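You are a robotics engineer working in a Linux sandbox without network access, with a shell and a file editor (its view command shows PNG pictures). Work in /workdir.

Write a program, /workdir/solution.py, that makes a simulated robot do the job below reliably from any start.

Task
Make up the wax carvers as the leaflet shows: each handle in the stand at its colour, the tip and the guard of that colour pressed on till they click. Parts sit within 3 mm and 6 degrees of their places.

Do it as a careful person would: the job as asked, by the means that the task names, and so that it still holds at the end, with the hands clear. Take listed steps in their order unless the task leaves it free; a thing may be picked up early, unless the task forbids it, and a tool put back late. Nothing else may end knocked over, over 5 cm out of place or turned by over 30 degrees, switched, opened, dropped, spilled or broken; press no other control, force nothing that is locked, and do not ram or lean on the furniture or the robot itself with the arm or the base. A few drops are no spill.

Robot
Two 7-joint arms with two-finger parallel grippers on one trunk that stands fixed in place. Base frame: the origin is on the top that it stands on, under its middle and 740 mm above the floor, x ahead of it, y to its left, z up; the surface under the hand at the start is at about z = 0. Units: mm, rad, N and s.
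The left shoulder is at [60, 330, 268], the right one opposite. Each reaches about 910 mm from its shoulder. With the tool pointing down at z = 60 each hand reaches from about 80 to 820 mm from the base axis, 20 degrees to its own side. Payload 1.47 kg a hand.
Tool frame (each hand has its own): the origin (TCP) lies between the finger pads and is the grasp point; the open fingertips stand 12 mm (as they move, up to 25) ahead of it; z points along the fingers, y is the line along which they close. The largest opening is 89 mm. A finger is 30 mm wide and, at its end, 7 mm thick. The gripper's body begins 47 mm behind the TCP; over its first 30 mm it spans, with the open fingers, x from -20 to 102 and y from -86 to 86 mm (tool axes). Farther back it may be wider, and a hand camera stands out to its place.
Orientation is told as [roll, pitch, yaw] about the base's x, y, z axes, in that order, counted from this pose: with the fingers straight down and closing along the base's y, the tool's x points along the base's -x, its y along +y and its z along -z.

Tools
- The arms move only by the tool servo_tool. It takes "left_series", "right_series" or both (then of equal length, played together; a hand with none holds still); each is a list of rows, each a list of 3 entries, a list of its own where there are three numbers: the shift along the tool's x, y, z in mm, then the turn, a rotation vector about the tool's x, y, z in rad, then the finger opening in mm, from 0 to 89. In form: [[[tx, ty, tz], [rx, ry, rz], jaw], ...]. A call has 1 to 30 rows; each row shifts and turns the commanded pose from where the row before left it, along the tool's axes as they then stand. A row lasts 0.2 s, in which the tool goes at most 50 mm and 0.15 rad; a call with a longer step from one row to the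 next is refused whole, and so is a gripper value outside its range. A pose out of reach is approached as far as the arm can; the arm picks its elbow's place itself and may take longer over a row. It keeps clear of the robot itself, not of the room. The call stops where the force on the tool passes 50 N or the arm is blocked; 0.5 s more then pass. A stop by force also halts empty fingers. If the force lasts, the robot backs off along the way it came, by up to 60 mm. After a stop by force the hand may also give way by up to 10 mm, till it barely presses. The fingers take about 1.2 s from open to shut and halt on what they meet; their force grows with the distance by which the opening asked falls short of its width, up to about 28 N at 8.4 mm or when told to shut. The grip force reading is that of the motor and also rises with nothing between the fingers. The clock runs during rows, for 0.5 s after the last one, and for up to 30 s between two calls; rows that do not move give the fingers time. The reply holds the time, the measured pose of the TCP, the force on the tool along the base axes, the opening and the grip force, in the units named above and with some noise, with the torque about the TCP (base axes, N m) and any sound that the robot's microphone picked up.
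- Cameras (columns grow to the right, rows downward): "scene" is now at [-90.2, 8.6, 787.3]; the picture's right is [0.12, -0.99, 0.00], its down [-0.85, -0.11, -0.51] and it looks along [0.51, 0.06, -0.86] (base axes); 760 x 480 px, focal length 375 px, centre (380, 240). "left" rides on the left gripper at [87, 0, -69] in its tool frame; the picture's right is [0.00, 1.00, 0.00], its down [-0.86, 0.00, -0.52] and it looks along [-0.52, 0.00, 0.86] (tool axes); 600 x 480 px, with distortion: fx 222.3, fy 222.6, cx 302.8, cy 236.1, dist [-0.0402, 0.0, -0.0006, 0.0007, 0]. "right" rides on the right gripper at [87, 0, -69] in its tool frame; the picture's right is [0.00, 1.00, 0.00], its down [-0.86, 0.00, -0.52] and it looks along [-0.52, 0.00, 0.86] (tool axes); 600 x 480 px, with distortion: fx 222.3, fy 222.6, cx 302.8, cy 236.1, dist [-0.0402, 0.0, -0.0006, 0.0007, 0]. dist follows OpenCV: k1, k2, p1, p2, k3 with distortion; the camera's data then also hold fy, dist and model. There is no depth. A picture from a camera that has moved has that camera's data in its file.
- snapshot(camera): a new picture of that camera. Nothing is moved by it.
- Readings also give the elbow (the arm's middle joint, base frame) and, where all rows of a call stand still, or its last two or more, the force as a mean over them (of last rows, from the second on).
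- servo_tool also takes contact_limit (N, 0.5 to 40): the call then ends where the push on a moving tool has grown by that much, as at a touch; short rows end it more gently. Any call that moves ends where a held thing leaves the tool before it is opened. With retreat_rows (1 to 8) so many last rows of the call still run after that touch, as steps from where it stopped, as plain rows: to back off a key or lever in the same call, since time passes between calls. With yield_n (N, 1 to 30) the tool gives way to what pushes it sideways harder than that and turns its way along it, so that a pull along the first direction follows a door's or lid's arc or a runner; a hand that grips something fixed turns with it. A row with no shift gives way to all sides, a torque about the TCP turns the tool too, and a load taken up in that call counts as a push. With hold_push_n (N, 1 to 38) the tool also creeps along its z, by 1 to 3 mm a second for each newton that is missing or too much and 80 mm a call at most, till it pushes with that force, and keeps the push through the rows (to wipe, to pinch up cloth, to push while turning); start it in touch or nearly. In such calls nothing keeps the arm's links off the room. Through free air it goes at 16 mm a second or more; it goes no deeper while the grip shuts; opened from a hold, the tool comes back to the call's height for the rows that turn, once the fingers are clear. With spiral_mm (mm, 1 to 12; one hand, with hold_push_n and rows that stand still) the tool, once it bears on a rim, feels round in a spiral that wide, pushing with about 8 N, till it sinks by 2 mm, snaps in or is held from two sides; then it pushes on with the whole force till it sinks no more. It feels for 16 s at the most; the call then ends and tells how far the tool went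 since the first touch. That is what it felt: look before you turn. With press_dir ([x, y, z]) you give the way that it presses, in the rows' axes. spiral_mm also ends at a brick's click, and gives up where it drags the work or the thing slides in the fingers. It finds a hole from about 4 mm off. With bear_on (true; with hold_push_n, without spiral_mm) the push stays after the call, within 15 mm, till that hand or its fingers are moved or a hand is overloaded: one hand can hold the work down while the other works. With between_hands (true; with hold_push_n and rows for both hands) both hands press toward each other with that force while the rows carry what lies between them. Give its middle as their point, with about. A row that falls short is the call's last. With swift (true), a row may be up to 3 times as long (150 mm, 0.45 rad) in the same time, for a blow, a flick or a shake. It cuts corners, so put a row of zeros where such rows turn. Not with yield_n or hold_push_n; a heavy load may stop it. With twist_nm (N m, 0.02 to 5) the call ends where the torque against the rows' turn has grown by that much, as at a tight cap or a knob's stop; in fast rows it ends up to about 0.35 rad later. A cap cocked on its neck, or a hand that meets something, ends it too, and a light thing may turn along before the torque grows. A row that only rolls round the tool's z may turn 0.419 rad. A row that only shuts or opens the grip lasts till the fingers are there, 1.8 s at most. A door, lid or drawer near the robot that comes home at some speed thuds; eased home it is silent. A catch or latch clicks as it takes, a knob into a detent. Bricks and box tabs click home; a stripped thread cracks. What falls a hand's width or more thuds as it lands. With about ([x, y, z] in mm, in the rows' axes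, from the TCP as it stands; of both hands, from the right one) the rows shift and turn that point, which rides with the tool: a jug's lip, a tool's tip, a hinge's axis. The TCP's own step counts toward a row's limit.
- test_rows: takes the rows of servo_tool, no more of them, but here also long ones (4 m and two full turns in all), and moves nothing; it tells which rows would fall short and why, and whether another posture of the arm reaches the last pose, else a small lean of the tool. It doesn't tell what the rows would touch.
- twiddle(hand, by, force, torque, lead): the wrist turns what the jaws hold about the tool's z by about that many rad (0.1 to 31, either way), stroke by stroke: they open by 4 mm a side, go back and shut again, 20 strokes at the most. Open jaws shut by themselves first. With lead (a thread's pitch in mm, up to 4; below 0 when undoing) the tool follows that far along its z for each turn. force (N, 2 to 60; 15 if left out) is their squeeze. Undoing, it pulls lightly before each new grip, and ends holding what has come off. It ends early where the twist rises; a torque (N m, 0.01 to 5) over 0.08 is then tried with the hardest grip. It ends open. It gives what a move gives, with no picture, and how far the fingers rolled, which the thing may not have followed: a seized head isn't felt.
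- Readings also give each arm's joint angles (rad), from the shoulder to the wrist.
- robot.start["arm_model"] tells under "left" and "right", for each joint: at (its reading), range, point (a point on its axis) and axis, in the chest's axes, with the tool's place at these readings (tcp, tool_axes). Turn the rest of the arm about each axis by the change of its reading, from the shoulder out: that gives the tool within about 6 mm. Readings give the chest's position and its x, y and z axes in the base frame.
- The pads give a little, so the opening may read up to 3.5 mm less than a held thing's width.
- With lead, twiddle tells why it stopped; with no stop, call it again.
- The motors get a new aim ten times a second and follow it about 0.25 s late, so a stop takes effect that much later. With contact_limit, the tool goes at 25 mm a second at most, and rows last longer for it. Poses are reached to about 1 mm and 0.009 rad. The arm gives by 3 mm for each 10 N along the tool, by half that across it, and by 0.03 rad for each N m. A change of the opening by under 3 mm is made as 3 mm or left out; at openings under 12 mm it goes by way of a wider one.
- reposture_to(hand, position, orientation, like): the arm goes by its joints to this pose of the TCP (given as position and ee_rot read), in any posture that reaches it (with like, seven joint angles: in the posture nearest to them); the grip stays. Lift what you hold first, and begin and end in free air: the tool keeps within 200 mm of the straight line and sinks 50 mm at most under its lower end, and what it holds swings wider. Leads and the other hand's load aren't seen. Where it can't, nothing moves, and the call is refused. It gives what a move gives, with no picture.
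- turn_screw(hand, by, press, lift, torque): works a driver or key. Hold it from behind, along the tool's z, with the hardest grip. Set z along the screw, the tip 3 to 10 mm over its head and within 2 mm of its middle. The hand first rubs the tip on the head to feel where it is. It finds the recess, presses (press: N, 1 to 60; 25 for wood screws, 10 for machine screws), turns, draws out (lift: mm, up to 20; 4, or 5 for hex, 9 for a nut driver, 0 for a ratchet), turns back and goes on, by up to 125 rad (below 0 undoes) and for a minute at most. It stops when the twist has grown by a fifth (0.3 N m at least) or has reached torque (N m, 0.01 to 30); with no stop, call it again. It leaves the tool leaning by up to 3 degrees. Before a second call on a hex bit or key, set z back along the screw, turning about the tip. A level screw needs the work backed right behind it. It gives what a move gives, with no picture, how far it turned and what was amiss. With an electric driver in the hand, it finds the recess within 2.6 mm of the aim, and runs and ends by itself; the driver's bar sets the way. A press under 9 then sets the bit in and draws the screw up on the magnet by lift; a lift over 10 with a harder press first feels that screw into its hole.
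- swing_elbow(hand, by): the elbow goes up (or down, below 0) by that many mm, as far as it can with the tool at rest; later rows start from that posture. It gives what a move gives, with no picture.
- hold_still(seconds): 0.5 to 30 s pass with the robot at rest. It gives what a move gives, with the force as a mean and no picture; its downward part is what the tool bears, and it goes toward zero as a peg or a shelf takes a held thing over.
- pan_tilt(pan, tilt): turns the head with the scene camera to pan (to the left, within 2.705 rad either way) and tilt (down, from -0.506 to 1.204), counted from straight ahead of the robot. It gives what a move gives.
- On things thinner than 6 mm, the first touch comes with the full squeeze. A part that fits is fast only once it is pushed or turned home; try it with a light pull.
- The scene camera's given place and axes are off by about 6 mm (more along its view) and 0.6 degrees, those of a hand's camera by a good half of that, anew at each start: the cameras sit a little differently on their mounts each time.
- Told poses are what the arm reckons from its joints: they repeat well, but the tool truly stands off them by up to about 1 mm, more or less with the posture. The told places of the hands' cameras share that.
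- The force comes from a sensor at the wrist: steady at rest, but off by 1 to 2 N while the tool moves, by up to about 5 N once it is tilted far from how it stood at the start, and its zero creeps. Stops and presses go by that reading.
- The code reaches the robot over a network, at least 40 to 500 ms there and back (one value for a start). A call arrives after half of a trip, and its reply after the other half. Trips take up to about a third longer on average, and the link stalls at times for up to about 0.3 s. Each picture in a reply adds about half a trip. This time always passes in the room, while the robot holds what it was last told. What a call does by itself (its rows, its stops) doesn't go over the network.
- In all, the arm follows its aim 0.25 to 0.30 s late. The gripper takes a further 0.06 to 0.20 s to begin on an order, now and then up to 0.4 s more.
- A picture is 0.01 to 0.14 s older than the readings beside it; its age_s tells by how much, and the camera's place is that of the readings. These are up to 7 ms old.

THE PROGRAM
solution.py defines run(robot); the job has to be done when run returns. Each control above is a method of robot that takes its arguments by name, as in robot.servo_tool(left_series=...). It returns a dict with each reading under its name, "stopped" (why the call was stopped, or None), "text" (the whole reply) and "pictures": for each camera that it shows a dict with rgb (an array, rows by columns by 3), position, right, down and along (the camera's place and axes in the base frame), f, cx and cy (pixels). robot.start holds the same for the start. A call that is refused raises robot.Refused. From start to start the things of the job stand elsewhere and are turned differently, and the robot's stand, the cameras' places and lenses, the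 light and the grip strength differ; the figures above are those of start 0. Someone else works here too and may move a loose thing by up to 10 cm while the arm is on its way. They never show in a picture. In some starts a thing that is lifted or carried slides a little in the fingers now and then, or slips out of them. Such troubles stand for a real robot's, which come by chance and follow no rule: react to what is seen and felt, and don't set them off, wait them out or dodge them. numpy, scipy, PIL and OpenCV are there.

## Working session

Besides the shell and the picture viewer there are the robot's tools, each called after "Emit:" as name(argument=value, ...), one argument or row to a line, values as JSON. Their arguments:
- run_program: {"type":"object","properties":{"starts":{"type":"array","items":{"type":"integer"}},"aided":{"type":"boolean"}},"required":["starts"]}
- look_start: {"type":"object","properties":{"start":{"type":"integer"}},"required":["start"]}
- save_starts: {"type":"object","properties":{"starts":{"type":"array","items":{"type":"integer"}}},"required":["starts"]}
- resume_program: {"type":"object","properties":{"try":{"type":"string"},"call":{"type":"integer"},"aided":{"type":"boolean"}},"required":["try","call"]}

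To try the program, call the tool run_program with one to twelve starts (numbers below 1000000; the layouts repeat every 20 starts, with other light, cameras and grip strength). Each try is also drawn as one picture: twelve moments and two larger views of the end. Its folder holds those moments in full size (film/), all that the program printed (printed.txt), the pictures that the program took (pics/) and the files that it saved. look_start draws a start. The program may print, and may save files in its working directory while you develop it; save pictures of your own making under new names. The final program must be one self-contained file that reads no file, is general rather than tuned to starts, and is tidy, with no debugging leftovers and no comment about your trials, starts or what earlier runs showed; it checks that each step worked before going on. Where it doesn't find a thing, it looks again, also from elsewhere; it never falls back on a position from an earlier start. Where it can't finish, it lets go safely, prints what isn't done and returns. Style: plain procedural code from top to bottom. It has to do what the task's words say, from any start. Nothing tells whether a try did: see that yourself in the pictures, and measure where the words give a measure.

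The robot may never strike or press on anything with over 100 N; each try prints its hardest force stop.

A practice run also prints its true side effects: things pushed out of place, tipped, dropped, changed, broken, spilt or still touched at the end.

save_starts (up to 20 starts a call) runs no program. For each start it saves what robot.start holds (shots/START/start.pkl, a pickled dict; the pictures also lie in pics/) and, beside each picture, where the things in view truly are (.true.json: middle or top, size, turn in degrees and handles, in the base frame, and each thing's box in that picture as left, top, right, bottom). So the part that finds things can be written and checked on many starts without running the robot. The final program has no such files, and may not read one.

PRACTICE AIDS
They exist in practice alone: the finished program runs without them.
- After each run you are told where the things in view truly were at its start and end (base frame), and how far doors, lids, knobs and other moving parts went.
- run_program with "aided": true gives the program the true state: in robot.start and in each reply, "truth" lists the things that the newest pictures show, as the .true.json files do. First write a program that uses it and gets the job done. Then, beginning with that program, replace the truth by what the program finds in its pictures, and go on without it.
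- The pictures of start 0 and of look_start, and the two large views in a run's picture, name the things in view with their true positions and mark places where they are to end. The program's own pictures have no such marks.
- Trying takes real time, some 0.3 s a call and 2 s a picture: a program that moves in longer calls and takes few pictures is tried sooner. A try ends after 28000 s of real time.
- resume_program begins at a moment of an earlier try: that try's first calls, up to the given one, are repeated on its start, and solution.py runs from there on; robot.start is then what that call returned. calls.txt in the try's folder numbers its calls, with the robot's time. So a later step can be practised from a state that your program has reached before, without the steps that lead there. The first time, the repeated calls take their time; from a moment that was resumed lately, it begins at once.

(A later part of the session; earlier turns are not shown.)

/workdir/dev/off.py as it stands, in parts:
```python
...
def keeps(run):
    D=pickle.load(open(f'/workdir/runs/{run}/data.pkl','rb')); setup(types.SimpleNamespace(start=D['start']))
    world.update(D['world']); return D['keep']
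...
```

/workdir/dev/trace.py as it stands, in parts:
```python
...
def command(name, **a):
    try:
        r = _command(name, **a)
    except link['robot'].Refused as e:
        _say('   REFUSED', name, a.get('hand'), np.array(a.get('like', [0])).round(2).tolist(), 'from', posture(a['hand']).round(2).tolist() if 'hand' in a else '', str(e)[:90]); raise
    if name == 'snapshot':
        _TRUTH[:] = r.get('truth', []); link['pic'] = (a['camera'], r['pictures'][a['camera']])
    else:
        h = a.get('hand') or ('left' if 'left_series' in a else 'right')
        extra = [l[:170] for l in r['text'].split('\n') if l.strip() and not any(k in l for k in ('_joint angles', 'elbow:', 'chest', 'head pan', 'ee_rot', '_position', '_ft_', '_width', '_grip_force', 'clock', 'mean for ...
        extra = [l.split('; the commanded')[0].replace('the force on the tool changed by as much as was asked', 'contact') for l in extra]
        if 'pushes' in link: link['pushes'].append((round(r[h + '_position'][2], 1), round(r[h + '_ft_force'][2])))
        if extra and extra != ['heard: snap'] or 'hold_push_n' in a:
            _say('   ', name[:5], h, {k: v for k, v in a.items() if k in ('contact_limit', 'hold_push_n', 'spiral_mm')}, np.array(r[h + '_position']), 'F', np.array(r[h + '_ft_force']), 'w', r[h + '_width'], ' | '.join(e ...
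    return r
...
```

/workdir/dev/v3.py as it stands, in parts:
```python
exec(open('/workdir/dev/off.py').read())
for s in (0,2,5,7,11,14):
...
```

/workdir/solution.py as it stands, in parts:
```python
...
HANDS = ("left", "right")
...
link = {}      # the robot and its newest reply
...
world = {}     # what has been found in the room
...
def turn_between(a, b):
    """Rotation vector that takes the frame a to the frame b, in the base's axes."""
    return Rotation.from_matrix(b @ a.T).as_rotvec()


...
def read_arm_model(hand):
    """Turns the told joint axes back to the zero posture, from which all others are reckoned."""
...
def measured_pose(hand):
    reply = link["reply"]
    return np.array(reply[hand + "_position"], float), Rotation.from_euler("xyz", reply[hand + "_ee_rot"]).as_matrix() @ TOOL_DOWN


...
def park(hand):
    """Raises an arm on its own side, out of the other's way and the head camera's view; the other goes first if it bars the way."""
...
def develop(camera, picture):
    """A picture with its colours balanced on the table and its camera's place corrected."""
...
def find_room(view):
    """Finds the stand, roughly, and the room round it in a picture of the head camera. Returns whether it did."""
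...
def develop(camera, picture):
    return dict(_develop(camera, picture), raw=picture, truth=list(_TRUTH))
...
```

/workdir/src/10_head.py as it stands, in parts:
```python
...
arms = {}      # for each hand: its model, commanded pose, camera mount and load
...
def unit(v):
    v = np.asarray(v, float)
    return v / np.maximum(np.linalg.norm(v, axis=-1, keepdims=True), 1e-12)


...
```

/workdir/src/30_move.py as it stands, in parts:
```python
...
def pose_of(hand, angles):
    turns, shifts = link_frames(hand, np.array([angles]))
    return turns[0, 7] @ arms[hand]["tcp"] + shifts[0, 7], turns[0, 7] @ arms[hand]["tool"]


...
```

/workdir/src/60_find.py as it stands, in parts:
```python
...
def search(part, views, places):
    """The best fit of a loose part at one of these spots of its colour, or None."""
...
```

Emit:
run_program(
  starts=[40,41,43,44,46,48,49],
  aided=true,
)

```text
start 40: the program ran to its end; ended at 833 s after 559 calls; force stops 0; side effects: none; picture: runs/019_start40/film.png
truly, at the start (base frame, mm): needle carver handle middle [220.0, 273.0, 23.0], turned -104.0 degrees; spoon carver handle middle [245.0, 378.0, 23.0], turned -104.0 degrees; ball carver handle middle [211.0, 238.0, 23.0], turned -104.0 degrees; hook carver handle middle [237.0, 344.0, 23.0], turned -104.0 degrees; loop carver handle middle [228.0, 308.0, 23.0], turned -104.0 degrees; needle tip middle [288.0, -245.0, 36.0], turned -93.0 degrees; tip guard middle [423.0, -148.0, 8.0], turned 97.0 degrees; spoon tip middle [284.0, -325.0, 36.0], turned -93.0 degrees; tip guard middle [406.0, -303.0, 8.0], turned 120.0 degrees; ball tip middle [292.0, -165.0, 34.0], turned -93.0 degrees; tip guard middle [432.0, -267.0, 8.0], turned 91.0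 degrees; hook tip middle [286.0, -285.0, 36.0], turned -93.0 degrees; tip guard middle [454.0, -361.0, 8.0], turned -80.0 degrees; loop tip middle [290.0, -205.0, 36.0], turned -93.0 degrees; tip guard middle [396.0, -102.0, 8.0], turned -112.0 degrees; guard board middle [355.0, -270.0, 14.0], turned -90.0 degrees
truly, at the end (base frame, mm): needle carver handle middle [245.0, 97.0, 59.0], turned 11.0 degrees; spoon carver handle middle [245.0, 48.0, 59.0], turned -88.0 degrees; ball carver handle middle [245.0, 0.0, 59.0], turned 11.0 degrees; hook carver handle middle [245.0, -48.0, 59.0], turned 11.0 degrees; loop carver handle middle [245.0, -96.0, 59.0], turned 11.0 degrees; tip guard middle [245.0, 97.0, 125.0], turned -110.0 degrees; spoon tip middle [245.0, 48.0, 124.0], turned -94.0 degrees; tip guard middle [245.0, 48.0, 125.0], turned 90.0 degrees; ball tip middle [245.0, 0.0, 122.0], turned -168.0 degrees; tip guard middle [245.0, 0.0, 125.0], turned -91.0 degrees; hook tip middle [245.0, -48.0, 124.0], turned -153.0 degrees; tip guard middle [245.0, -48.0, 125.0], turned -91.0 degrees; loop tip middle [245.0, -96.0, 123.0], turned -108.0 degrees; tip guard middle [245.0, -96.0, 125.0], turned 90.0 degrees
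all five carvers are made up

start 41: the program ran to its end; ended at 921 s after 596 calls; force stops 0; side effects: none; picture: runs/019_start41/film.png
truly, at the start (base frame, mm): needle carver handle middle [376.0, 218.0, 23.0], turned -62.0 degrees; spoon carver handle middle [325.0, 313.0, 23.0], turned -62.0 degrees; ball carver handle middle [393.0, 186.0, 23.0], turned -62.0 degrees; hook carver handle middle [341.0, 282.0, 23.0], turned -62.0 degrees; loop carver handle middle [359.0, 249.0, 23.0], turned -62.0 degrees; needle tip middle [203.0, -198.0, 36.0], turned -86.0 degrees; tip guard middle [301.0, -238.0, 16.0], turned -156.0 degrees; spoon tip middle [209.0, -278.0, 36.0], turned -86.0 degrees; tip guard middle [241.0, -308.0, 8.0], turned 173.0 degrees; ball tip middle [198.0, -118.0, 34.0], turned -86.0 degrees; tip guard middle [263.0, -271.0, 8.0], turned -3.0 degrees; hook tip middle [206.0, -238.0, 36.0], turned -86.0 degrees; tip guard middle [324.0, -360.0, 8.0], turned -35.0 degrees; loop tip middle [201.0, -158.0, 36.0], turned -86.0 degrees; tip guard middle [480.0, -205.0, 8.0], turned -92.0 degrees; guard board middle [317.0, -276.0, 14.0], turned -117.0 degrees
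truly, at the end (base frame, mm): needle carver handle middle [295.0, 146.0, 59.0], turned 11.0 degrees; spoon carver handle middle [295.0, 98.0, 59.0], turned 11.0 degrees; ball carver handle middle [295.0, 50.0, 59.0], turned 12.0 degrees; hook carver handle middle [295.0, 2.0, 59.0], turned 12.0 degrees; loop carver handle middle [295.0, -45.0, 59.0], turned 12.0 degrees; tip guard middle [295.0, 145.0, 125.0], turned 46.0 degrees; spoon tip middle [294.0, 98.0, 123.0], turned 5.0 degrees; tip guard middle [294.0, 98.0, 125.0], turned 69.0 degrees; ball tip middle [295.0, 50.0, 122.0], turned -174.0 degrees; tip guard middle [295.0, 50.0, 125.0], turned -68.0 degrees; hook tip middle [295.0, 2.0, 124.0], turned 6.0 degrees; tip guard middle [295.0, 2.0, 125.0], turned -23.0 degrees; loop tip middle [295.0, -46.0, 123.0], turned -163.0 degrees; tip guard middle [295.0, -45.0, 125.0], turned -113.0 degrees
setback with the blue guard: the fingers didn't get hold of it
all five carvers are made up

start 43: the program ran to its end; ended at 1190 s after 645 calls; force stops 0; side effects: none; picture: runs/019_start43/film.png
truly, at the start (base frame, mm): needle carver handle middle [324.0, 260.0, 23.0], turned -61.0 degrees; spoon carver handle middle [271.0, 354.0, 23.0], turned -61.0 degrees; ball carver handle middle [341.0, 229.0, 23.0], turned -61.0 degrees; hook carver handle middle [288.0, 324.0, 23.0], turned -61.0 degrees; loop carver handle middle [306.0, 292.0, 23.0], turned -61.0 degrees; needle tip middle [231.0, -350.0, 36.0], turned -116.0 degrees; tip guard middle [406.0, -167.0, 8.0], turned 42.0 degrees; tip guard middle [411.0, -338.0, 8.0], turned 61.0 degrees; ball tip middle [267.0, -278.0, 34.0], turned -116.0 degrees; tip guard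 middle [372.0, -269.0, 20.0], turned -12.0 degrees; hook tip middle [213.0, -386.0, 36.0], turned -116.0 degrees; tip guard middle [371.0, -386.0, 8.0], turned -87.0 degrees; loop tip middle [249.0, -314.0, 36.0], turned -116.0 degrees; tip guard middle [472.0, -150.0, 8.0], turned -103.0 degrees; guard board middle [355.0, -291.0, 14.0], turned -103.0 degrees; carver set leaflet middle [610.0, -81.0, 133.0], turned -89.0 degrees
truly, at the end (base frame, mm): needle carver handle middle [295.0, 46.0, 59.0], turned 7.0 degrees; spoon carver handle middle [295.0, -2.0, 59.0], turned 10.0 degrees; ball carver handle middle [295.0, -50.0, 59.0], turned 11.0 degrees; hook carver handle middle [295.0, -98.0, 59.0], turned 11.0 degrees; loop carver handle middle [295.0, -146.0, 59.0], turned 11.0 degrees; needle tip middle [295.0, 46.0, 123.0], turned -13.0 degrees; tip guard middle [295.0, 46.0, 125.0], turned -113.0 degrees; spoon tip middle [294.0, -2.0, 123.0], turned -87.0 degrees; tip guard middle [295.0, -2.0, 125.0], turned -90.0 degrees; ball tip middle [295.0, -49.0, 121.0], turned -163.0 degrees; tip guard middle [295.0, -50.0, 125.0], turned -127.0 degrees; hook tip middle [294.0, -98.0, 123.0], turned -162.0 degrees; tip guard middle [295.0, -98.0, 125.0], turned -112.0 degrees; loop tip middle [295.0, -145.0, 124.0], turned -43.0 degrees; tip guard middle [295.0, -146.0, 125.0], turned 67.0 degrees
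setback with the yellow guard: the other hand has no clear way to it
setback with the yellow guard: the left arm was stopped (left hand): the arm was blocked; the commanded pose is now the measured one
all five carvers are made up

start 44: the program ran to its end; ended at 993 s after 605 calls; force stops 0; side effects: none; picture: runs/019_start44/film.png
truly, at the start (base frame, mm): needle carver handle middle [301.0, 290.0, 23.0], turned -60.0 degrees; spoon carver handle middle [247.0, 383.0, 23.0], turned -60.0 degrees; ball carver handle middle [319.0, 259.0, 23.0], turned -60.0 degrees; hook carver handle middle [264.0, 353.0, 23.0], turned -60.0 degrees; loop carver handle middle [283.0, 321.0, 23.0], turned -60.0 degrees; needle tip middle [262.0, -316.0, 36.0], turned -108.0 degrees; tip guard middle [496.0, -245.0, 8.0], turned -42.0 degrees; spoon tip middle [237.0, -392.0, 36.0], turned -108.0 degrees; tip guard middle [452.0, -274.0, 8.0], turned 19.0 degrees; ball tip middle [286.0, -240.0, 34.0], turned -108.0 degrees; tip guard middle [395.0, -285.0, 44.0], turned -84.0 degrees; hook tip middle [249.0, -354.0, 36.0], turned -108.0 degrees; tip guard middle [467.0, -380.0, 8.0], turned 163.0 degrees; loop tip middle [274.0, -278.0, 36.0], turned -108.0 degrees; tip guard middle [472.0, -201.0, 8.0], turned 160.0 degrees; carver set leaflet middle [528.0, 79.0, 133.0], turned -88.0 degrees
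truly, at the end (base frame, mm): needle carver handle middle [295.0, 96.0, 59.0], turned 11.0 degrees; spoon carver handle middle [294.0, 48.0, 59.0], turned -79.0 degrees; ball carver handle middle [180.0, 0.0, 49.0], turned 81.0 degrees; hook carver handle middle [295.0, -48.0, 59.0], turned 2.0 degrees; loop carver handle middle [295.0, -95.0, 59.0], turned 8.0 degrees; tip guard middle [295.0, 96.0, 125.0], turned -112.0 degrees; spoon tip middle [295.0, 48.0, 123.0], turned -65.0 degrees; tip guard middle [294.0, 48.0, 125.0], turned 111.0 degrees; tip guard middle [395.0, -285.0, 44.0], turned -84.0 degrees; hook tip middle [295.0, -48.0, 124.0], turned -167.0 degrees; tip guard middle [295.0, -48.0, 125.0], turned 68.0 degrees; loop tip middle [295.0, -96.0, 123.0], turned -168.0 degrees; tip guard middle [295.0, -95.0, 125.0], turned 90.0 degrees
setback with the red handle: there is no clear way to the stand
setback with the red handle: there is no clear way to the stand
setback with the red handle: it is no longer where it was
setback with the red handle: it is nowhere to be seen
setback with the blue guard: the fingers didn't get hold of it
not done: the red handle, the red tip, the red guard

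start 46: the program ran to its end; ended at 1413 s after 856 calls; force stops 0; side effects: none; picture: runs/019_start46/film.png
truly, at the start (base frame, mm): needle carver handle middle [205.0, 221.0, 23.0], turned -113.0 degrees; spoon carver handle middle [248.0, 320.0, 23.0], turned -113.0 degrees; ball carver handle middle [191.0, 188.0, 23.0], turned -113.0 degrees; hook carver handle middle [234.0, 288.0, 23.0], turned -113.0 degrees; loop carver handle middle [219.0, 254.0, 23.0], turned -113.0 degrees; needle tip middle [159.0, -284.0, 36.0], turned -92.0 degrees; tip guard middle [307.0, -190.0, 8.0], turned 111.0 degrees; spoon tip middle [156.0, -364.0, 36.0], turned -92.0 degrees; tip guard middle [344.0, -307.0, 8.0], turned 33.0 degrees; ball tip middle [161.0, -204.0, 34.0], turned -92.0 degrees; tip guard middle [186.0, -318.0, 8.0], turned -3.0 degrees; hook tip middle [157.0, -324.0, 36.0], turned -92.0 degrees; tip guard middle [286.0, -396.0, 8.0], turned -23.0 degrees; loop tip middle [160.0, -244.0, 36.0], turned -92.0 degrees; tip guard middle [279.0, -109.0, 8.0], turned -159.0 degrees; carver set leaflet middle [462.0, -9.0, 133.0], turned -93.0 degrees
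truly, at the end (base frame, mm): needle carver handle middle [145.0, 96.0, 59.0], turned 167.0 degrees; spoon carver handle middle [145.0, 48.0, 59.0], turned -167.0 degrees; ball carver handle middle [145.0, 0.0, 59.0], turned -176.0 degrees; hook carver handle middle [145.0, -48.0, 59.0], turned 12.0 degrees; loop carver handle middle [145.0, -96.0, 59.0], turned 11.0 degrees; needle tip middle [158.0, -284.0, 36.0], turned -91.0 degrees; tip guard middle [307.0, -190.0, 8.0], turned 111.0 degrees; tip guard middle [344.0, -307.0, 8.0], turned 33.0 degrees; ball tip middle [144.0, 0.0, 121.0], turned -166.0 degrees; tip guard middle [145.0, 0.0, 125.0], turned 22.0 degrees; tip guard middle [286.0, -396.0, 8.0], turned -23.0 degrees; loop tip middle [145.0, -96.0, 123.0], turned -4.0 degrees; tip guard middle [145.0, -96.0, 125.0], turned -91.0 degrees
setback with the brown tip: the fingers met something on the way to it
setback with the blue tip: the fingers met something on the way to it
setback with the purple tip: the fingers met something on the way to it
setback with the brown tip: the fingers met something on the way to it
setback with the purple tip: the fingers met something on the way to it
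setback with the blue tip: the fingers met something on the way to it
setback with the brown tip: the fingers met something on the way to it
setback with the purple tip: the fingers met something on the way to it
setback with the blue tip: the fingers met something on the way to it
setback with the brown tip: the fingers met something on the way to it
setback with the purple tip: the fingers met something on the way to it
setback with the blue tip: the fingers met something on the way to it
setback with the brown tip: the fingers met something on the way to it
setback with the purple tip: the fingers met something on the way to it
setback with the blue tip: the fingers met something on the way to it
not done: the brown tip, the blue tip, the purple tip, the brown guard, the blue guard, the purple guard

start 48: the program ran to its end; ended at 985 s after 590 calls; force stops 0; side effects: none; picture: runs/019_start48/film.png
truly, at the start (base frame, mm): needle carver handle middle [275.0, 367.0, 23.0], turned -102.0 degrees; spoon carver handle middle [298.0, 472.0, 23.0], turned -102.0 degrees; ball carver handle middle [267.0, 332.0, 23.0], turned -102.0 degrees; hook carver handle middle [291.0, 438.0, 23.0], turned -102.0 degrees; loop carver handle middle [283.0, 402.0, 23.0], turned -102.0 degrees; tip guard middle [277.0, -99.0, 20.0], turned -166.0 degrees; tip guard middle [382.0, -184.0, 8.0], turned -28.0 degrees; tip guard middle [355.0, -128.0, 8.0], turned -100.0 degrees; tip guard middle [299.0, -289.0, 8.0], turned -112.0 degrees; tip guard middle [307.0, -48.0, 15.0], turned -53.0 degrees; guard board middle [261.0, -140.0, 14.0], turned -95.0 degrees; handle rest middle [277.0, 404.0, 11.0], turned -102.0 degrees; carver set leaflet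 middle [506.0, 249.0, 133.0], turned -92.0 degrees; tip block middle [99.0, -150.0, 10.0], turned -108.0 degrees
truly, at the end (base frame, mm): needle carver handle middle [195.0, 246.0, 59.0], turned 10.0 degrees; spoon carver handle middle [195.0, 199.0, 59.0], turned 11.0 degrees; ball carver handle middle [195.0, 150.0, 59.0], turned 10.0 degrees; hook carver handle middle [195.0, 102.0, 59.0], turned 9.0 degrees; loop carver handle middle [195.0, 54.0, 59.0], turned 10.0 degrees; tip guard middle [195.0, 246.0, 125.0], turned 179.0 degrees; spoon tip middle [195.0, 198.0, 123.0], turned 175.0 degrees; tip guard middle [195.0, 199.0, 125.0], turned -91.0 degrees; ball tip middle [195.0, 150.0, 121.0], turned -2.0 degrees; tip guard middle [195.0, 150.0, 125.0], turned 158.0 degrees; hook tip middle [194.0, 102.0, 123.0], turned 177.0 degrees; tip guard middle [195.0, 102.0, 125.0], turned 89.0 degrees; loop tip middle [195.0, 54.0, 124.0], turned -34.0 degrees; tip guard middle [195.0, 54.0, 125.0], turned 66.0 degrees
setback with the red guard: the left arm was stopped (left hand): the held thing left the tool; the commanded pose is now the measured one
all five carvers are made up

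start 49: the program ran to its end; ended at 1310 s after 838 calls; force stops 0; side effects: none; picture: runs/019_start49/film.png
truly, at the start (base frame, mm): needle carver handle middle [306.0, 172.0, 23.0], turned -95.0 degrees; spoon carver handle middle [315.0, 279.0, 23.0], turned -95.0 degrees; ball carver handle middle [302.0, 136.0, 23.0], turned -95.0 degrees; hook carver handle middle [312.0, 244.0, 23.0], turned -95.0 degrees; loop carver handle middle [309.0, 207.0, 23.0], turned -95.0 degrees; tip guard middle [381.0, -236.0, 8.0], turned 127.0 degrees; spoon tip middle [159.0, -335.0, 36.0], turned -85.0 degrees; tip guard middle [389.0, -312.0, 8.0], turned 126.0 degrees; tip guard middle [260.0, -284.0, 20.0], turned 9.0 degrees; hook tip middle [156.0, -295.0, 36.0], turned -85.0 degrees; tip guard middle [319.0, -423.0, 8.0], turned -58.0 degrees; tip guard middle [359.0, -152.0, 8.0], turned -97.0 degrees; carver set leaflet middle [503.0, 80.0, 133.0], turned -85.0 degrees; guard board middle [264.0, -268.0, 14.0], turned -63.0 degrees; handle rest middle [303.0, 208.0, 11.0], turned -95.0 degrees; mould cover plate middle [250.0, -530.0, 8.0], turned 0.0 degrees
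truly, at the end (base frame, mm): needle carver handle middle [195.0, 96.0, 59.0], turned 8.0 degrees; spoon carver handle middle [195.0, 48.0, 59.0], turned 11.0 degrees; ball carver handle middle [195.0, 0.0, 59.0], turned 11.0 degrees; hook carver handle middle [195.0, -48.0, 59.0], turned 3.0 degrees; loop carver handle middle [195.0, -96.0, 59.0], turned 1.0 degrees; tip guard middle [195.0, 96.0, 125.0], turned 22.0 degrees; tip guard middle [389.0, -312.0, 8.0], turned 126.0 degrees; ball tip middle [195.0, 0.0, 121.0], turned 7.0 degrees; tip guard middle [195.0, 0.0, 125.0], turned -91.0 degrees; tip guard middle [319.0, -423.0, 8.0], turned -58.0 degrees; loop tip middle [195.0, -96.0, 124.0], turned -13.0 degrees; tip guard middle [195.0, -96.0, 125.0], turned 90.0 degrees
setback with the blue tip: the fingers met something on the way to it
setback with the purple tip: the fingers met something on the way to it
setback with the blue tip: the fingers met something on the way to it
setback with the purple tip: the fingers met something on the way to it
setback with the blue tip: the fingers met something on the way to it
setback with the purple tip: the fingers met something on the way to it
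setback with the blue tip: the fingers met something on the way to it
setback with the purple tip: the fingers met something on the way to it
setback with the blue tip: the fingers met something on the way to it
setback with the purple tip: the fingers met something on the way to it
setback with the brown guard: the left arm was stopped (left hand): the held thing left the tool; the commanded pose is now the measured one
not done: the blue tip, the purple tip, the blue guard, the purple guard
```

```bash
cd /workdir && grep -n -A8 "== the brown tip try 1" runs/019_start46/log.txt | cut -c1-330; echo; grep -n -A14 "== the red handle try 1" runs/019_start44/log.txt | cut -c1-260;  grep -A12 "== the red handle try [2-4]" runs/019_start44/log.txt | cut -c1-260 | head -40; echo; grep -A22 "== the yellow guard try 1" runs/019_start43/log.txt | cut -c1-260
```

```text
175:[505] == the brown tip try 1 right
176-[508]    REFUSED reposture_to right [1.69, -1.94, -0.96, 3.07, -0.87, 2.21, 0.45] from [1.38, -1.14, -0.78, 2.57, -0.22, 1.4, 0.84] it found no way there; nothing moved
177-[508]    REFUSED reposture_to right [1.69, -1.94, -0.96, 3.07, -0.87, 2.21, 0.45] from [1.38, -1.14, -0.78, 2.57, -0.22, 1.4, 0.84] it found no way there; nothing moved
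178-[510]    REFUSED reposture_to right [1.69, -1.94, -0.96, 3.07, -0.87, 2.21, 0.45] from [1.52, -1.52, -0.86, 2.82, -0.53, 1.78, 0.62] it found no way there; nothing moved
179-[510]    REFUSED reposture_to right [1.69, -1.94, -0.96, 3.07, -0.87, 2.21, 0.45] from [1.52, -1.52, -0.86, 2.82, -0.53, 1.78, 0.62] it found no way there; nothing moved
180-[512]    REFUSED reposture_to right [1.69, -1.94, -0.96, 3.07, -0.87, 2.21, 0.45] from [1.6, -1.72, -0.91, 2.94, -0.7, 1.99, 0.53] it found no way there; nothing moved
181-[512]    REFUSED reposture_to right [1.69, -1.94, -0.96, 3.07, -0.87, 2.21, 0.45] from [1.6, -1.72, -0.91, 2.94, -0.7, 1.99, 0.53] it found no way there; nothing moved
182-[519]  refresh [ 158.4 -283.8    9. ] [0.0, 0.0, 1.0] 0.61 err [-0.6  0.2  0. ] tilt 0.0/0
183-[522]     servo right {} [ 159.6 -284.   111.2] F [0.2 0.2 0.8] w 27.6 right joints allow a turn about the tool's z of: [0.175, -0.175]

2:[68] == the red handle try 1 left
3-[103]  refresh [277.1 234.6  23. ] [0.86, 0.5, 0.0] 0.54 err [-0.   0.1  0. ] tilt 90.0/90
4-[106]     servo left {} [310.6 262.6 106.9] F [-0.1  0.2  0.1] w 29.9 left joints allow a turn about the tool's z of: [2.618, -4.538]
5-[110]     servo left {} [315.1 257.2  88.3] F [0.  0.1 0.1] w 29.9 left joints allow a turn about the tool's z of: [4.712, -2.967]
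6-[113]     servo left {'contact_limit': 7} [314.9 256.4  46.1] F [-0.2  0.6  0.3] w 29.9 left joints allow a turn about the tool's z of: [4.712, -2.793]
7-[114]     servo left {'contact_limit': 6} [315.6 256.4  38. ] F [-0.4 -0.1  0.1] w 29.9 left joints allow a turn about the tool's z of: [4.712, -2.793]
8-[116]     servo left {} [316.1 256.3  38.2] F [-0.3  0.1  0.2] w 13.0 left joints allow a turn about the tool's z of: [4.712, -2.793]
9-[118]     servo left {} [315.7 256.5  62.5] F [ 0.1  0.4 -0.2] w 13.0 left joints allow a turn about the tool's z of: [4.712, -2.793]
10-[119]     servo left {} [315.4 256.4 108.4] F [0.  0.9 0.5] w 13.0 left joints allow a turn about the tool's z of: [4.712, -2.967]
11-[119]  picked left pass foot [-43.    0.   15.2] pitch 90.0 w 13.0
12-[125]     servo right {} [ 327.4 -356.8  498.1] F [0.7 0.2 0.3] w 29.9 right joints allow a turn about the tool's z of: [4.363, -4.538]
13-[129]  held left foot [-43.    0.   15.2] pitch 90.0 -> foot [-46.8  -0.4  16.7] pitch 88.8 0.46 err [ 0.1  1.7 -1.7] tilt 43.8/45
14-[131]     servo right {} [340.7 -60.7 212.4] F [ 0.5 -0.2 -0.1] w 29.9 right joints allow a turn about the tool's z of: [6.283, -1.222]
15-[134]     servo right {'contact_limit': 6} [340.4 -28.8 177.9] F [0.2 0.2 0.2] w 29.9 right joints allow a turn about the tool's z of: [6.283, -1.222]
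16-[135]     servo right {} [340.2 -28.8 177.9] F [0.1 0.2 0.3] w 13.0 right joints allow a turn about the tool's z of: [6.283, -1.222]
[150] == the red handle try 2 right
[150]    REFUSED reposture_to right [-0.66, -1.07, 1.33, 2.3, 1.04, 1.41, 0.17] from [-0.06, -0.97, 0.71, 2.42, 0.82, 1.12, -0.56] it found no way there; nothing moved
[150]    REFUSED reposture_to right [-0.66, -1.07, 1.33, 2.3, 1.04, 1.41, 0.17] from [-0.06, -0.97, 0.71, 2.42, 0.82, 1.12, -0.56] it found no way there; nothing moved
[152]    REFUSED reposture_to right [-0.66, -1.07, 1.33, 2.3, 1.04, 1.41, 0.17] from [-0.33, -0.97, 1.02, 2.37, 0.9, 1.22, -0.17] it found no way there; nothing moved
[152]    REFUSED reposture_to right [-0.66, -1.07, 1.33, 2.3, 1.04, 1.41, 0.17] from [-0.33, -0.97, 1.02, 2.37, 0.9, 1.22, -0.17] it found no way there; nothing moved
[154]    REFUSED reposture_to right [-0.66, -1.07, 1.33, 2.3, 1.04, 1.41, 0.17] from [-0.48, -0.99, 1.18, 2.33, 0.95, 1.29, 0.01] it found no way there; nothing moved
[154]    REFUSED reposture_to right [-0.66, -1.07, 1.33, 2.3, 1.04, 1.41, 0.17] from [-0.48, -0.99, 1.18, 2.33, 0.95, 1.29, 0.01] it found no way there; nothing moved
[154]    REFUSED reposture_to right [-0.66, -1.07, 1.33, 2.3, 1.04, 1.41, 0.17] from [-0.48, -0.99, 1.18, 2.33, 0.95, 1.29, 0.01] it found no way there; nothing moved
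[154]    REFUSED reposture_to right [-0.66, -1.07, 1.33, 2.3, 1.04, 1.41, 0.17] from [-0.48, -0.99, 1.18, 2.33, 0.95, 1.29, 0.01] it found no way there; nothing moved
[156]    REFUSED reposture_to right [-0.66, -1.07, 1.33, 2.3, 1.04, 1.41, 0.17] from [-0.58, -1.04, 1.25, 2.31, 1.0, 1.36, 0.09] it found no way there; nothing moved
[156]    REFUSED reposture_to right [-0.66, -1.07, 1.33, 2.3, 1.04, 1.41, 0.17] from [-0.58, -1.04, 1.25, 2.31, 1.0, 1.36, 0.09] it found no way there; nothing moved
[158]    REFUSED reposture_to right [-0.66, -1.07, 1.33, 2.3, 1.04, 1.41, 0.17] from [-0.62, -1.08, 1.29, 2.3, 1.04, 1.4, 0.11] it found no way there; nothing moved
[158]    REFUSED reposture_to right [-0.66, -1.07, 1.33, 2.3, 1.04, 1.41, 0.17] from [-0.62, -1.08, 1.29, 2.3, 1.04, 1.4, 0.11] it found no way there; nothing moved
--
[160] == the red handle try 3 right
[166]     servo right {'contact_limit': 5} [180.1   0.5 105.2] F [0.3 0.4 0.3] w 13.0 right joints allow a turn about the tool's z of: [3.84, -3.142]
[168]     servo right {'contact_limit': 3} [180.   -0.4  89.2] F [ 0.5 -0.1 -0.4] w 13.0 right joints allow a turn about the tool's z of: [3.142, -3.142]
[169]     servo right {} [180.1  -0.3  89.2] F [ 0.4  0.  -0.2] w 24.5 right joints allow a turn about the tool's z of: [3.142, -3.142]
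[171]     servo right {} [179.7  -0.3 150.1] F [0.5 0.  0.2] w 24.5 right joints allow a turn about the tool's z of: [3.84, -3.142]
[171]  set down [180.6  -0.    0.5]
[171] == the brown handle try 1 left
[179]  refresh [259.7 265.1  23. ] [0.86, 0.5, 0.0] 0.51 err [0.6 0.5 0. ] tilt 90.0/90
[182]     servo left {} [291.5 293.8 107.3] F [0.4 0.4 0. ] w 30.2 left joints allow a turn about the tool's z of: [3.316, -4.363]
[186]     servo left {} [296.7 287.   88.8] F [0.3 0.3 0.5] w 30.2 left joints allow a turn about the tool's z of: [4.538, -2.967]
[188]     servo left {'contact_limit': 7} [297.4 287.4  45.8] F [-0.3  0.2  0.2] w 30.2 left joints allow a turn about the tool's z of: [4.538, -2.618]
[190]     servo left {'contact_limit': 6} [297.9 287.4  37.4] F [0.1 0.6 0.2] w 30.2 left joints allow a turn about the tool's z of: [4.538, -2.618]
[191]     servo left {} [297.8 287.4  37.4] F [-0.1  0.7  0.2] w 13.0 left joints allow a turn about the tool's z of: [4.538, -2.618]
--
[398] == the red handle try 4 right
[404]  refresh [180.6   0.1   0. ] [0.0, 0.0, 1.0] 0.33 err [ 0.6  0.1 -0.5] tilt 0.0/0
[408]     servo left {} [327.3 356.9 498.1] F [ 0.2 -0.1  0.2] w 28.8 left joints allow a turn about the tool's z of: [4.538, -4.363]
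[411]   !! pick_up it is no longer where it was
[411]   !! take_on it is no longer where it was
[413]  LOST ['the red handle']
[478] == the red handle try 6 None
[478]   !! take_on it is nowhere to be seen
[484] == the brown tip try 1 right
[489]  refresh [ 261.8 -316.     9. ] [0.0, 0.0, 1.0] 0.6 err [-0.2 -0.   0. ] tilt 0.0/0
[492]     servo right {} [ 256.7 -310.7  111.5] F [ 0.1 -0.1  0. ] w 29.5 right joints allow a turn about the tool's z of: [3.491, -4.887]
[496]     servo right {} [ 261.5 -315.2   96.7] F [ 0.5 -0.2  0. ] w 29.5 right joints allow a turn about the tool's z of: [4.363, -2.967]

[646] == the yellow guard try 1 right
[655]  refresh [ 479.5 -119.5    8. ] [-0.25, -0.97, 0.0] 0.54 err [-0.5  0.   0. ] tilt 90.0/90
[658]     servo right {} [ 449.1 -125.9   87.5] F [ 0.   0.8 -0.4] w 27.5 right joints allow a turn about the tool's z of: [2.269, -4.014]
[664]     servo right {} [ 476.8 -131.2   77.1] F [ 0.1  0.7 -0.1] w 27.5 right joints allow a turn about the tool's z of: [4.014, -2.269]
[667]     servo right {'contact_limit': 7} [ 476.  -132.    34.2] F [ 0.2  0.6 -0.2] w 27.5 right joints allow a turn about the tool's z of: [4.712, -2.967]
[668]     servo right {'contact_limit': 6} [ 476.4 -131.5   26.8] F [-0.1  1.1 -0.4] w 27.5 right joints allow a turn about the tool's z of: [4.712, -2.967]
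[670]     servo right {} [ 476.3 -131.5   26.7] F [0.5 0.8 0. ] w 16.0 right joints allow a turn about the tool's z of: [4.712, -2.967]
[672]     servo right {} [ 476.3 -131.    51.6] F [ 0.   0.7 -0.4] w 16.0 right joints allow a turn about the tool's z of: [4.538, -2.967]
[673]     servo right {} [ 476.1 -131.    96.7] F [ 0.   0.9 -0.2] w 16.0 right joints allow a turn about the tool's z of: [4.014, -2.269]
[673]  picked right pass foot [12.   0.  18.7] pitch -90.0 w 16.0
[678]     servo left {} [327.5 356.9 498. ] F [0.6 0.  0. ] w 31.6 left joints allow a turn about the tool's z of: [4.538, -4.363]
[678]    REFUSED reposture_to left [1.11, -0.52, 0.1, 2.35, -0.52, -0.88, -0.3] from [-0.1, -0.55, -0.0, 1.75, 0.0, 1.9, 0.0] it found no way there; nothing moved
[678]    REFUSED reposture_to left [1.11, -0.52, 0.1, 2.35, -0.52, -0.88, -0.3] from [-0.1, -0.55, -0.0, 1.75, 0.0, 1.9, 0.0] it found no way there; nothing moved
[685]    REFUSED reposture_to left [1.11, -0.52, 0.1, 2.35, -0.52, -0.88, -0.3] from [-1.1, -0.48, 0.92, 1.31, -2.28, -1.02, 2.27] it found no way there; nothing moved
[685]    REFUSED reposture_to left [1.11, -0.52, 0.1, 2.35, -0.52, -0.88, -0.3] from [-1.1, -0.48, 0.92, 1.31, -2.28, -1.02, 2.27] it found no way there; nothing moved
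[690]    REFUSED reposture_to left [1.11, -0.52, 0.1, 2.35, -0.52, -0.88, -0.3] from [1.72, -0.46, -0.42, 1.66, -2.77, -0.33, 1.84] it found no way there; nothing moved
[690]    REFUSED reposture_to left [1.11, -0.52, 0.1, 2.35, -0.52, -0.88, -0.3] from [1.72, -0.46, -0.42, 1.66, -2.77, -0.33, 1.84] it found no way there; nothing moved
[690]   !! hand_over the other hand has no clear way to it
[690]   !! take_on the other hand has no clear way to it
[693] == the yellow guard try 2 right
[696]     repos left {} [547.3 144.9 704.6] F [0.4 0.4 0.8] w 31.6 the left forearm leant on something, up to 45 N | stops so far: 1 | stopped (left hand): the arm was blocked
[696]   !! hand_over the left arm was stopped (left hand): the arm was blocked; the commanded pose is now the measured one
[696]   !! take_on the left arm was stopped (left hand): the arm was blocked; the commanded pose is now the measured one
```

```bash
cd /workdir && sed -i "s/('_joint angles', 'elbow:',/('_joint angles', 'joints allow', 'elbow:',/" dev/trace.py && for d in runs/019_start*; do sed -i -E "/joints allow a turn about the tool's z of: \[[-0-9., ]*\]$/d; s/(left|right) joints allow a turn about the tool's z of: \[[-0-9., ]*\]( \| )?//" $d/log.txt; done; cat > dev/v4.py <<'EOF'
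exec(open('/workdir/dev/off.py').read())
import re
keeps('019_start40')
G={}
for f in sorted(glob.glob('/workdir/runs/01[6-9]_start*/log.txt')):
    for l in open(f):
        m=re.search(r'REFUSED reposture_to (\w+) (\[.*?\]) from (\[.*?\]) (.*)',l)
        if m:
            G.setdefault((f.split('/')[-2],m[1],m[2]),[]).append(np.array(eval(m[3])))
for (r,h,g),fr in G.items():
    g=np.array(eval(g)); d=[np.abs(g-f).max() for f in fr]
    f=fr[int(np.argmin(d))]
    P=np.array([pose_of(h,f+s*(g-f))[0] for s in np.linspace(0,1,21)])
    u=unit(P[-1]-P[0]); off=np.linalg.norm((P-P[0])-np.outer(np.clip((P-P[0])@u,0,np.linalg.norm(P[-1]-P[0])),u),axis=1).max()
    print(r[4:].replace('start',''),h[0],g,'n',len(fr),'mind',round(min(d),2),'off',round(off),'sink',round(min(P[0,2],P[-1,2])-P[:,2].min()),'tcp',P[-1].round())
print(arms['left']['range'])
EOF
python3 dev/v4.py; grep -A12 "== the brown tip try 1" runs/019_start46/log.txt | cut -c1-330 | tail -5;  grep -A8 "== the blue tip try 1" runs/019_start49/log.txt | cut -c1-330
```

```text
0 r [ 1.38  0.65 -0.01  1.46 -0.18  1.22 -0.67] n 4 mind 0.85 off 53 sink 0 tcp [212. 234. 107.]
0 r [ 1.38  0.65 -0.01  1.46 -0.18  1.22 -0.67] n 6 mind 0.45 off 14 sink 0 tcp [212. 234. 107.]
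11 l [ 1.37  0.73  0.03  1.32 -0.2   1.29 -0.67] n 6 mind 0.36 off 0 sink 0 tcp [ 206. -256.  108.]
11 l [ 1.46  0.84 -0.05  1.13 -0.19  1.44 -0.67] n 4 mind 0.19 off 1 sink 0 tcp [ 197. -265.  111.]
11 l [ 1.41  0.81 -0.    1.18 -0.19  1.41 -0.57] n 2 mind 0.09 off 0 sink 0 tcp [ 200. -260.  109.]
7 r [ 0.55 -0.04 -0.06  2.52  1.29  0.7  -2.13] n 2 mind 3.28 off 18 sink 0 tcp [399. -39. 136.]
14 r [ 0.88 -0.   -0.4   2.51  1.38  0.72 -2.23] n 2 mind 4.45 off 17 sink 5 tcp [403. -35. 129.]
41 r [ 0.55 -0.04 -0.06  2.52  1.29  0.7  -2.13] n 2 mind 3.73 off 16 sink 0 tcp [399. -39. 136.]
43 l [ 1.11 -0.52  0.1   2.35 -0.52 -0.88 -0.3 ] n 6 mind 2.25 off 83 sink 38 tcp [ 76. -94. 704.]
43 l [ 0.73 -0.22 -0.62  2.34 -0.3   0.28  0.8 ] n 2 mind 1.37 off 154 sink 0 tcp [601. 267. 300.]
44 r [-0.66 -1.07  1.33  2.3   1.04  1.41  0.17] n 18 mind 0.06 off 0 sink 0 tcp [296.  -1. 155.]
46 r [ 1.48  0.59 -0.14  1.56 -0.1   1.18 -0.71] n 6 mind 0.56 off 2 sink 0 tcp [208. 217. 109.]
46 r [ 1.69 -1.94 -0.96  3.07 -0.87  2.21  0.45] n 6 mind 0.22 off 2 sink 0 tcp [ 156. -291.  110.]
46 r [ 1.55 -1.94 -1.05  3.   -0.86  2.29  0.69] n 22 mind 0.3 off 0 sink 0 tcp [ 158. -322.  111.]
46 r [ 0.69 -1.92 -1.14  3.05 -0.8   2.01  1.49] n 18 mind 0.27 off 2 sink 0 tcp [ 159. -324.  111.]
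46 r [ 1.17 -1.94 -1.06  2.99 -0.88  2.3   0.69] n 6 mind 0.15 off 0 sink 0 tcp [ 158. -363.  111.]
46 r [ 0.34 -1.94 -1.16  3.03 -0.82  2.03  1.53] n 6 mind 0.26 off 2 sink 0 tcp [ 156. -365.  111.]
46 r [ 1.7  -1.94 -0.96  3.07 -0.86  2.21  0.45] n 18 mind 0.2 off 1 sink 0 tcp [ 153. -290.  110.]
46 r [ 1.14 -1.91 -1.17  3.02 -0.83  2.    1.53] n 1 mind 0.54 off 11 sink 5 tcp [ 158. -284.  111.]
46 r [ 1.16 -1.94 -1.06  2.99 -0.87  2.3   0.69] n 24 mind 0.17 off 1 sink 0 tcp [ 155. -363.  111.]
46 r [ 0.33 -1.95 -1.16  3.03 -0.82  2.03  1.53] n 12 mind 0.32 off 1 sink 0 tcp [ 158. -366.  112.]
46 r [ 1.37 -1.81 -1.07  2.96 -0.84  2.18  0.74] n 2 mind 0.17 off 0 sink 0 tcp [ 163. -332.  115.]
46 r [ 0.69 -1.92 -1.14  3.05 -0.8   2.02  1.49] n 10 mind 0.27 off 0 sink 0 tcp [ 157. -326.  110.]
46 r [ 0.34 -1.95 -1.16  3.03 -0.82  2.03  1.53] n 12 mind 0.23 off 1 sink 0 tcp [ 158. -365.  112.]
46 r [ 1.4  -1.86 -1.07  2.96 -0.84  2.22  0.77] n 2 mind 0.15 off 0 sink 0 tcp [ 161. -331.  115.]
46 r [ 1.4  -1.85 -1.07  2.96 -0.84  2.21  0.77] n 2 mind 0.16 off 0 sink 0 tcp [ 162. -330.  115.]
46 r [ 1.7  -1.94 -0.96  3.07 -0.87  2.21  0.45] n 6 mind 0.21 off 1 sink 0 tcp [ 155. -290.  110.]
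46 r [ 2.23 -1.85 -1.15  2.85 -0.91  2.29  0.81] n 1 mind 1.15 off 6 sink 1 tcp [ 163. -255.  114.]
46 r [ 1.37 -1.8  -1.07  2.96 -0.84  2.17  0.73] n 2 mind 0.18 off 0 sink 0 tcp [ 163. -331.  115.]
46 r [ 0.52 -1.84 -1.07  3.01 -0.7   1.93  1.37] n 2 mind 0.16 off 0 sink 0 tcp [ 165. -338.  129.]
46 l [ 1.46  0.79 -0.11  1.17  0.08  1.19  0.77] n 6 mind 0.66 off 5 sink 0 tcp [ 179. -325.  133.]
49 l [1.16 0.77 0.25 1.27 0.06 1.38 0.73] n 6 mind 0.11 off 2 sink 0 tcp [ 154. -254.  112.]
49 l [1.25 0.79 0.14 1.22 0.11 1.42 0.61] n 4 mind 0.06 off 0 sink 0 tcp [ 150. -257.  111.]
49 l [1.24 0.77 0.14 1.22 0.1  1.41 0.64] n 2 mind 0.03 off 0 sink 0 tcp [ 160. -261.  122.]
49 l [ 0.97 -0.85  0.4   2.94 -0.15  0.88  1.35] n 1 mind 1.55 off 43 sink 0 tcp [195.  97. 170.]
49 r [ 1.86 -1.94 -1.06  2.99 -0.87  2.3   0.69] n 6 mind 0.6 off 9 sink 0 tcp [ 154. -294.  111.]
49 r [ 1.03 -1.94 -1.16  3.03 -0.82  2.03  1.53] n 18 mind 0.29 off 2 sink 0 tcp [ 157. -296.  111.]
49 r [ 1.45 -1.94 -1.06  2.99 -0.87  2.3   0.69] n 6 mind 0.22 off 1 sink 0 tcp [ 161. -335.  111.]
49 r [ 0.63 -1.95 -1.16  3.03 -0.82  2.03  1.53] n 6 mind 0.35 off 1 sink 0 tcp [ 164. -335.  112.]
49 r [ 1.59 -1.95 -0.94  3.08 -0.84  2.22  0.45] n 6 mind 0.22 off 0 sink 0 tcp [ 153. -303.  111.]
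49 r [ 1.85 -1.94 -1.06  2.98 -0.88  2.3   0.69] n 2 mind 0.48 off 1 sink 0 tcp [ 159. -294.  112.]
49 r [ 1.61 -1.86 -1.01  3.   -0.84  2.19  0.64] n 2 mind 0.24 off 0 sink 0 tcp [ 160. -304.  116.]
49 r [ 1.49 -1.82 -0.99  3.01 -0.82  2.13  0.61] n 2 mind 0.12 off 0 sink 0 tcp [ 160. -307.  117.]
49 r [ 1.03 -1.94 -1.16  3.03 -0.82  2.02  1.53] n 12 mind 0.25 off 0 sink 0 tcp [ 158. -294.  112.]
49 r [ 1.46 -1.94 -1.05  2.99 -0.87  2.29  0.69] n 6 mind 0.22 off 0 sink 0 tcp [ 163. -332.  112.]
49 r [ 0.63 -1.95 -1.16  3.03 -0.82  2.04  1.53] n 8 mind 0.35 off 1 sink 0 tcp [ 162. -337.  111.]
49 r [ 1.6  -1.95 -0.94  3.08 -0.84  2.22  0.45] n 12 mind 0.18 off 0 sink 0 tcp [ 153. -302.  111.]
49 r [ 1.86 -1.94 -1.06  2.98 -0.88  2.3   0.69] n 2 mind 0.44 off 1 sink 0 tcp [ 159. -293.  112.]
49 r [ 1.64 -1.87 -1.01  3.   -0.84  2.19  0.63] n 2 mind 0.22 off 0 sink 0 tcp [ 159. -299.  116.]
49 r [ 1.53 -1.84 -0.99  3.02 -0.83  2.14  0.59] n 2 mind 0.11 off 0 sink 0 tcp [ 159. -303.  115.]
49 r [ 1.45 -1.94 -1.05  2.99 -0.87  2.3   0.69] n 18 mind 0.21 off 0 sink 0 tcp [ 162. -335.  112.]
49 r [-0.14 -1.69 -0.73  2.82 -0.2   1.9   0.18] n 4 mind 0.79 off 6 sink 0 tcp [ 139. -374.  238.]
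49 r [ 1.85 -1.94 -1.06  2.98 -0.87  2.3   0.69] n 6 mind 0.3 off 1 sink 0 tcp [ 157. -295.  112.]
49 r [ 0.62 -1.95 -1.16  3.03 -0.82  2.04  1.53] n 10 mind 0.31 off 1 sink 0 tcp [ 162. -338.  111.]
49 r [ 1.86 -1.94 -1.06  2.98 -0.87  2.3   0.69] n 2 mind 0.49 off 1 sink 0 tcp [ 157. -294.  112.]
49 r [ 1.62 -1.86 -1.01  3.   -0.83  2.19  0.64] n 2 mind 0.25 off 0 sink 0 tcp [ 157. -303.  116.]
49 r [ 1.49 -1.83 -0.98  3.01 -0.81  2.13  0.61] n 2 mind 0.12 off 0 sink 0 tcp [ 159. -305.  119.]
49 r [ 0.41 -1.89 -0.18  2.68 -0.59  1.81  0.09] n 2 mind 0.82 off 37 sink 0 tcp [ 182. -448.  355.]
[[-3.05  3.05]
 [-2.02  2.06]
 [-3.05  3.05]
 [-0.05  3.16]
 [-3.05  3.05]
 [-1.66  3.11]
 [-3.05  3.05]]
[531]   !! pick_up the fingers met something on the way to it
[531]   !! take_on the fingers met something on the way to it
[538] == the yellow tip try 1 left
[554]  refresh [ 160.2 -244.     9. ] [0.0, 0.0, 1.0] 0.47 err [ 0.2 -0.   0. ] tilt 0.0/0
[573]  picked left set foot [-17.2   0.   37.2] pitch 25.0 w 9.9
[604] == the blue tip try 1 right
[608]    REFUSED reposture_to right [1.86, -1.94, -1.06, 2.99, -0.87, 2.3, 0.69] from [-0.09, -0.55, -0.0, 1.75, 0.0, 1.9, 0.0] it found no way there; nothing moved
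[608]    REFUSED reposture_to right [1.86, -1.94, -1.06, 2.99, -0.87, 2.3, 0.69] from [-0.09, -0.55, -0.0, 1.75, 0.0, 1.9, 0.0] it found no way there; nothing moved
[611]    REFUSED reposture_to right [1.86, -1.94, -1.06, 2.99, -0.87, 2.3, 0.69] from [0.82, -1.21, -0.52, 2.38, -0.42, 2.07, 0.29] it found no way there; nothing moved
[611]    REFUSED reposture_to right [1.86, -1.94, -1.06, 2.99, -0.87, 2.3, 0.69] from [0.82, -1.21, -0.52, 2.38, -0.42, 2.07, 0.29] it found no way there; nothing moved
[613]    REFUSED reposture_to right [1.86, -1.94, -1.06, 2.99, -0.87, 2.3, 0.69] from [1.26, -1.5, -0.78, 2.69, -0.64, 2.12, 0.42] it found no way there; nothing moved
[613]    REFUSED reposture_to right [1.86, -1.94, -1.06, 2.99, -0.87, 2.3, 0.69] from [1.26, -1.5, -0.78, 2.69, -0.64, 2.12, 0.42] it found no way there; nothing moved
[622]    REFUSED reposture_to right [1.03, -1.94, -1.16, 3.03, -0.82, 2.03, 1.53] from [0.87, -1.4, -0.13, 2.72, -0.63, 1.67, 1.05] it found no way there; nothing moved
[622]    REFUSED reposture_to right [1.03, -1.94, -1.16, 3.03, -0.82, 2.03, 1.53] from [0.87, -1.4, -0.13, 2.72, -0.63, 1.67, 1.05] it found no way there; nothing moved
```

```bash
cd /workdir && cat > dev/x1.py <<'EOF'

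def run(robot):
    link.update(robot=robot, reply=robot.start, clicked=False)
    world.update(parts={}, boards={}, solids={"table": np.array([[0, 0, 1, 55.0]])}, casts={}, mounts={})
    for hand in HANDS:
        read_arm_model(hand)
        arms[hand].update(aim=measured_pose(hand), jaw=89.0)
    find_room(develop("scene", robot.start["pictures"]["scene"]))
    for hand in HANDS: park(hand)
    for hand, q in (('left',[1.16,0.77,0.25,1.27,0.06,1.38,0.73]),('left',[1.37,0.73,0.03,1.32,-0.2,1.29,-0.67]),('right',[1.38,0.65,-0.01,1.46,-0.18,1.22,-0.67]),('right',[1.69,-1.94,-0.96,3.07,-0.87,2.21,0.45]),('right',[-0.66,-1.07,1.33,2.3,1.04,1.41,0.17])):
        for down in (0, 70):
            p, a = pose_of(hand, np.array(q)); p0, a0 = measured_pose(hand)
            r = robot.test_rows(**{hand + '_series': [[(a0.T @ (p - down * Z - p0)).tolist(), (a0.T @ turn_between(a0, a)).tolist(), 30]]})
            print(hand, p.round(), down, {k: v for k, v in r.items() if k not in ('pictures','truth')})
    print(robot.reposture_to.__doc__, [k for k in dir(robot) if k[0] != '_'])
EOF
cat src/*.py dev/x1.py > solution.py
```

```text
(no output)
```

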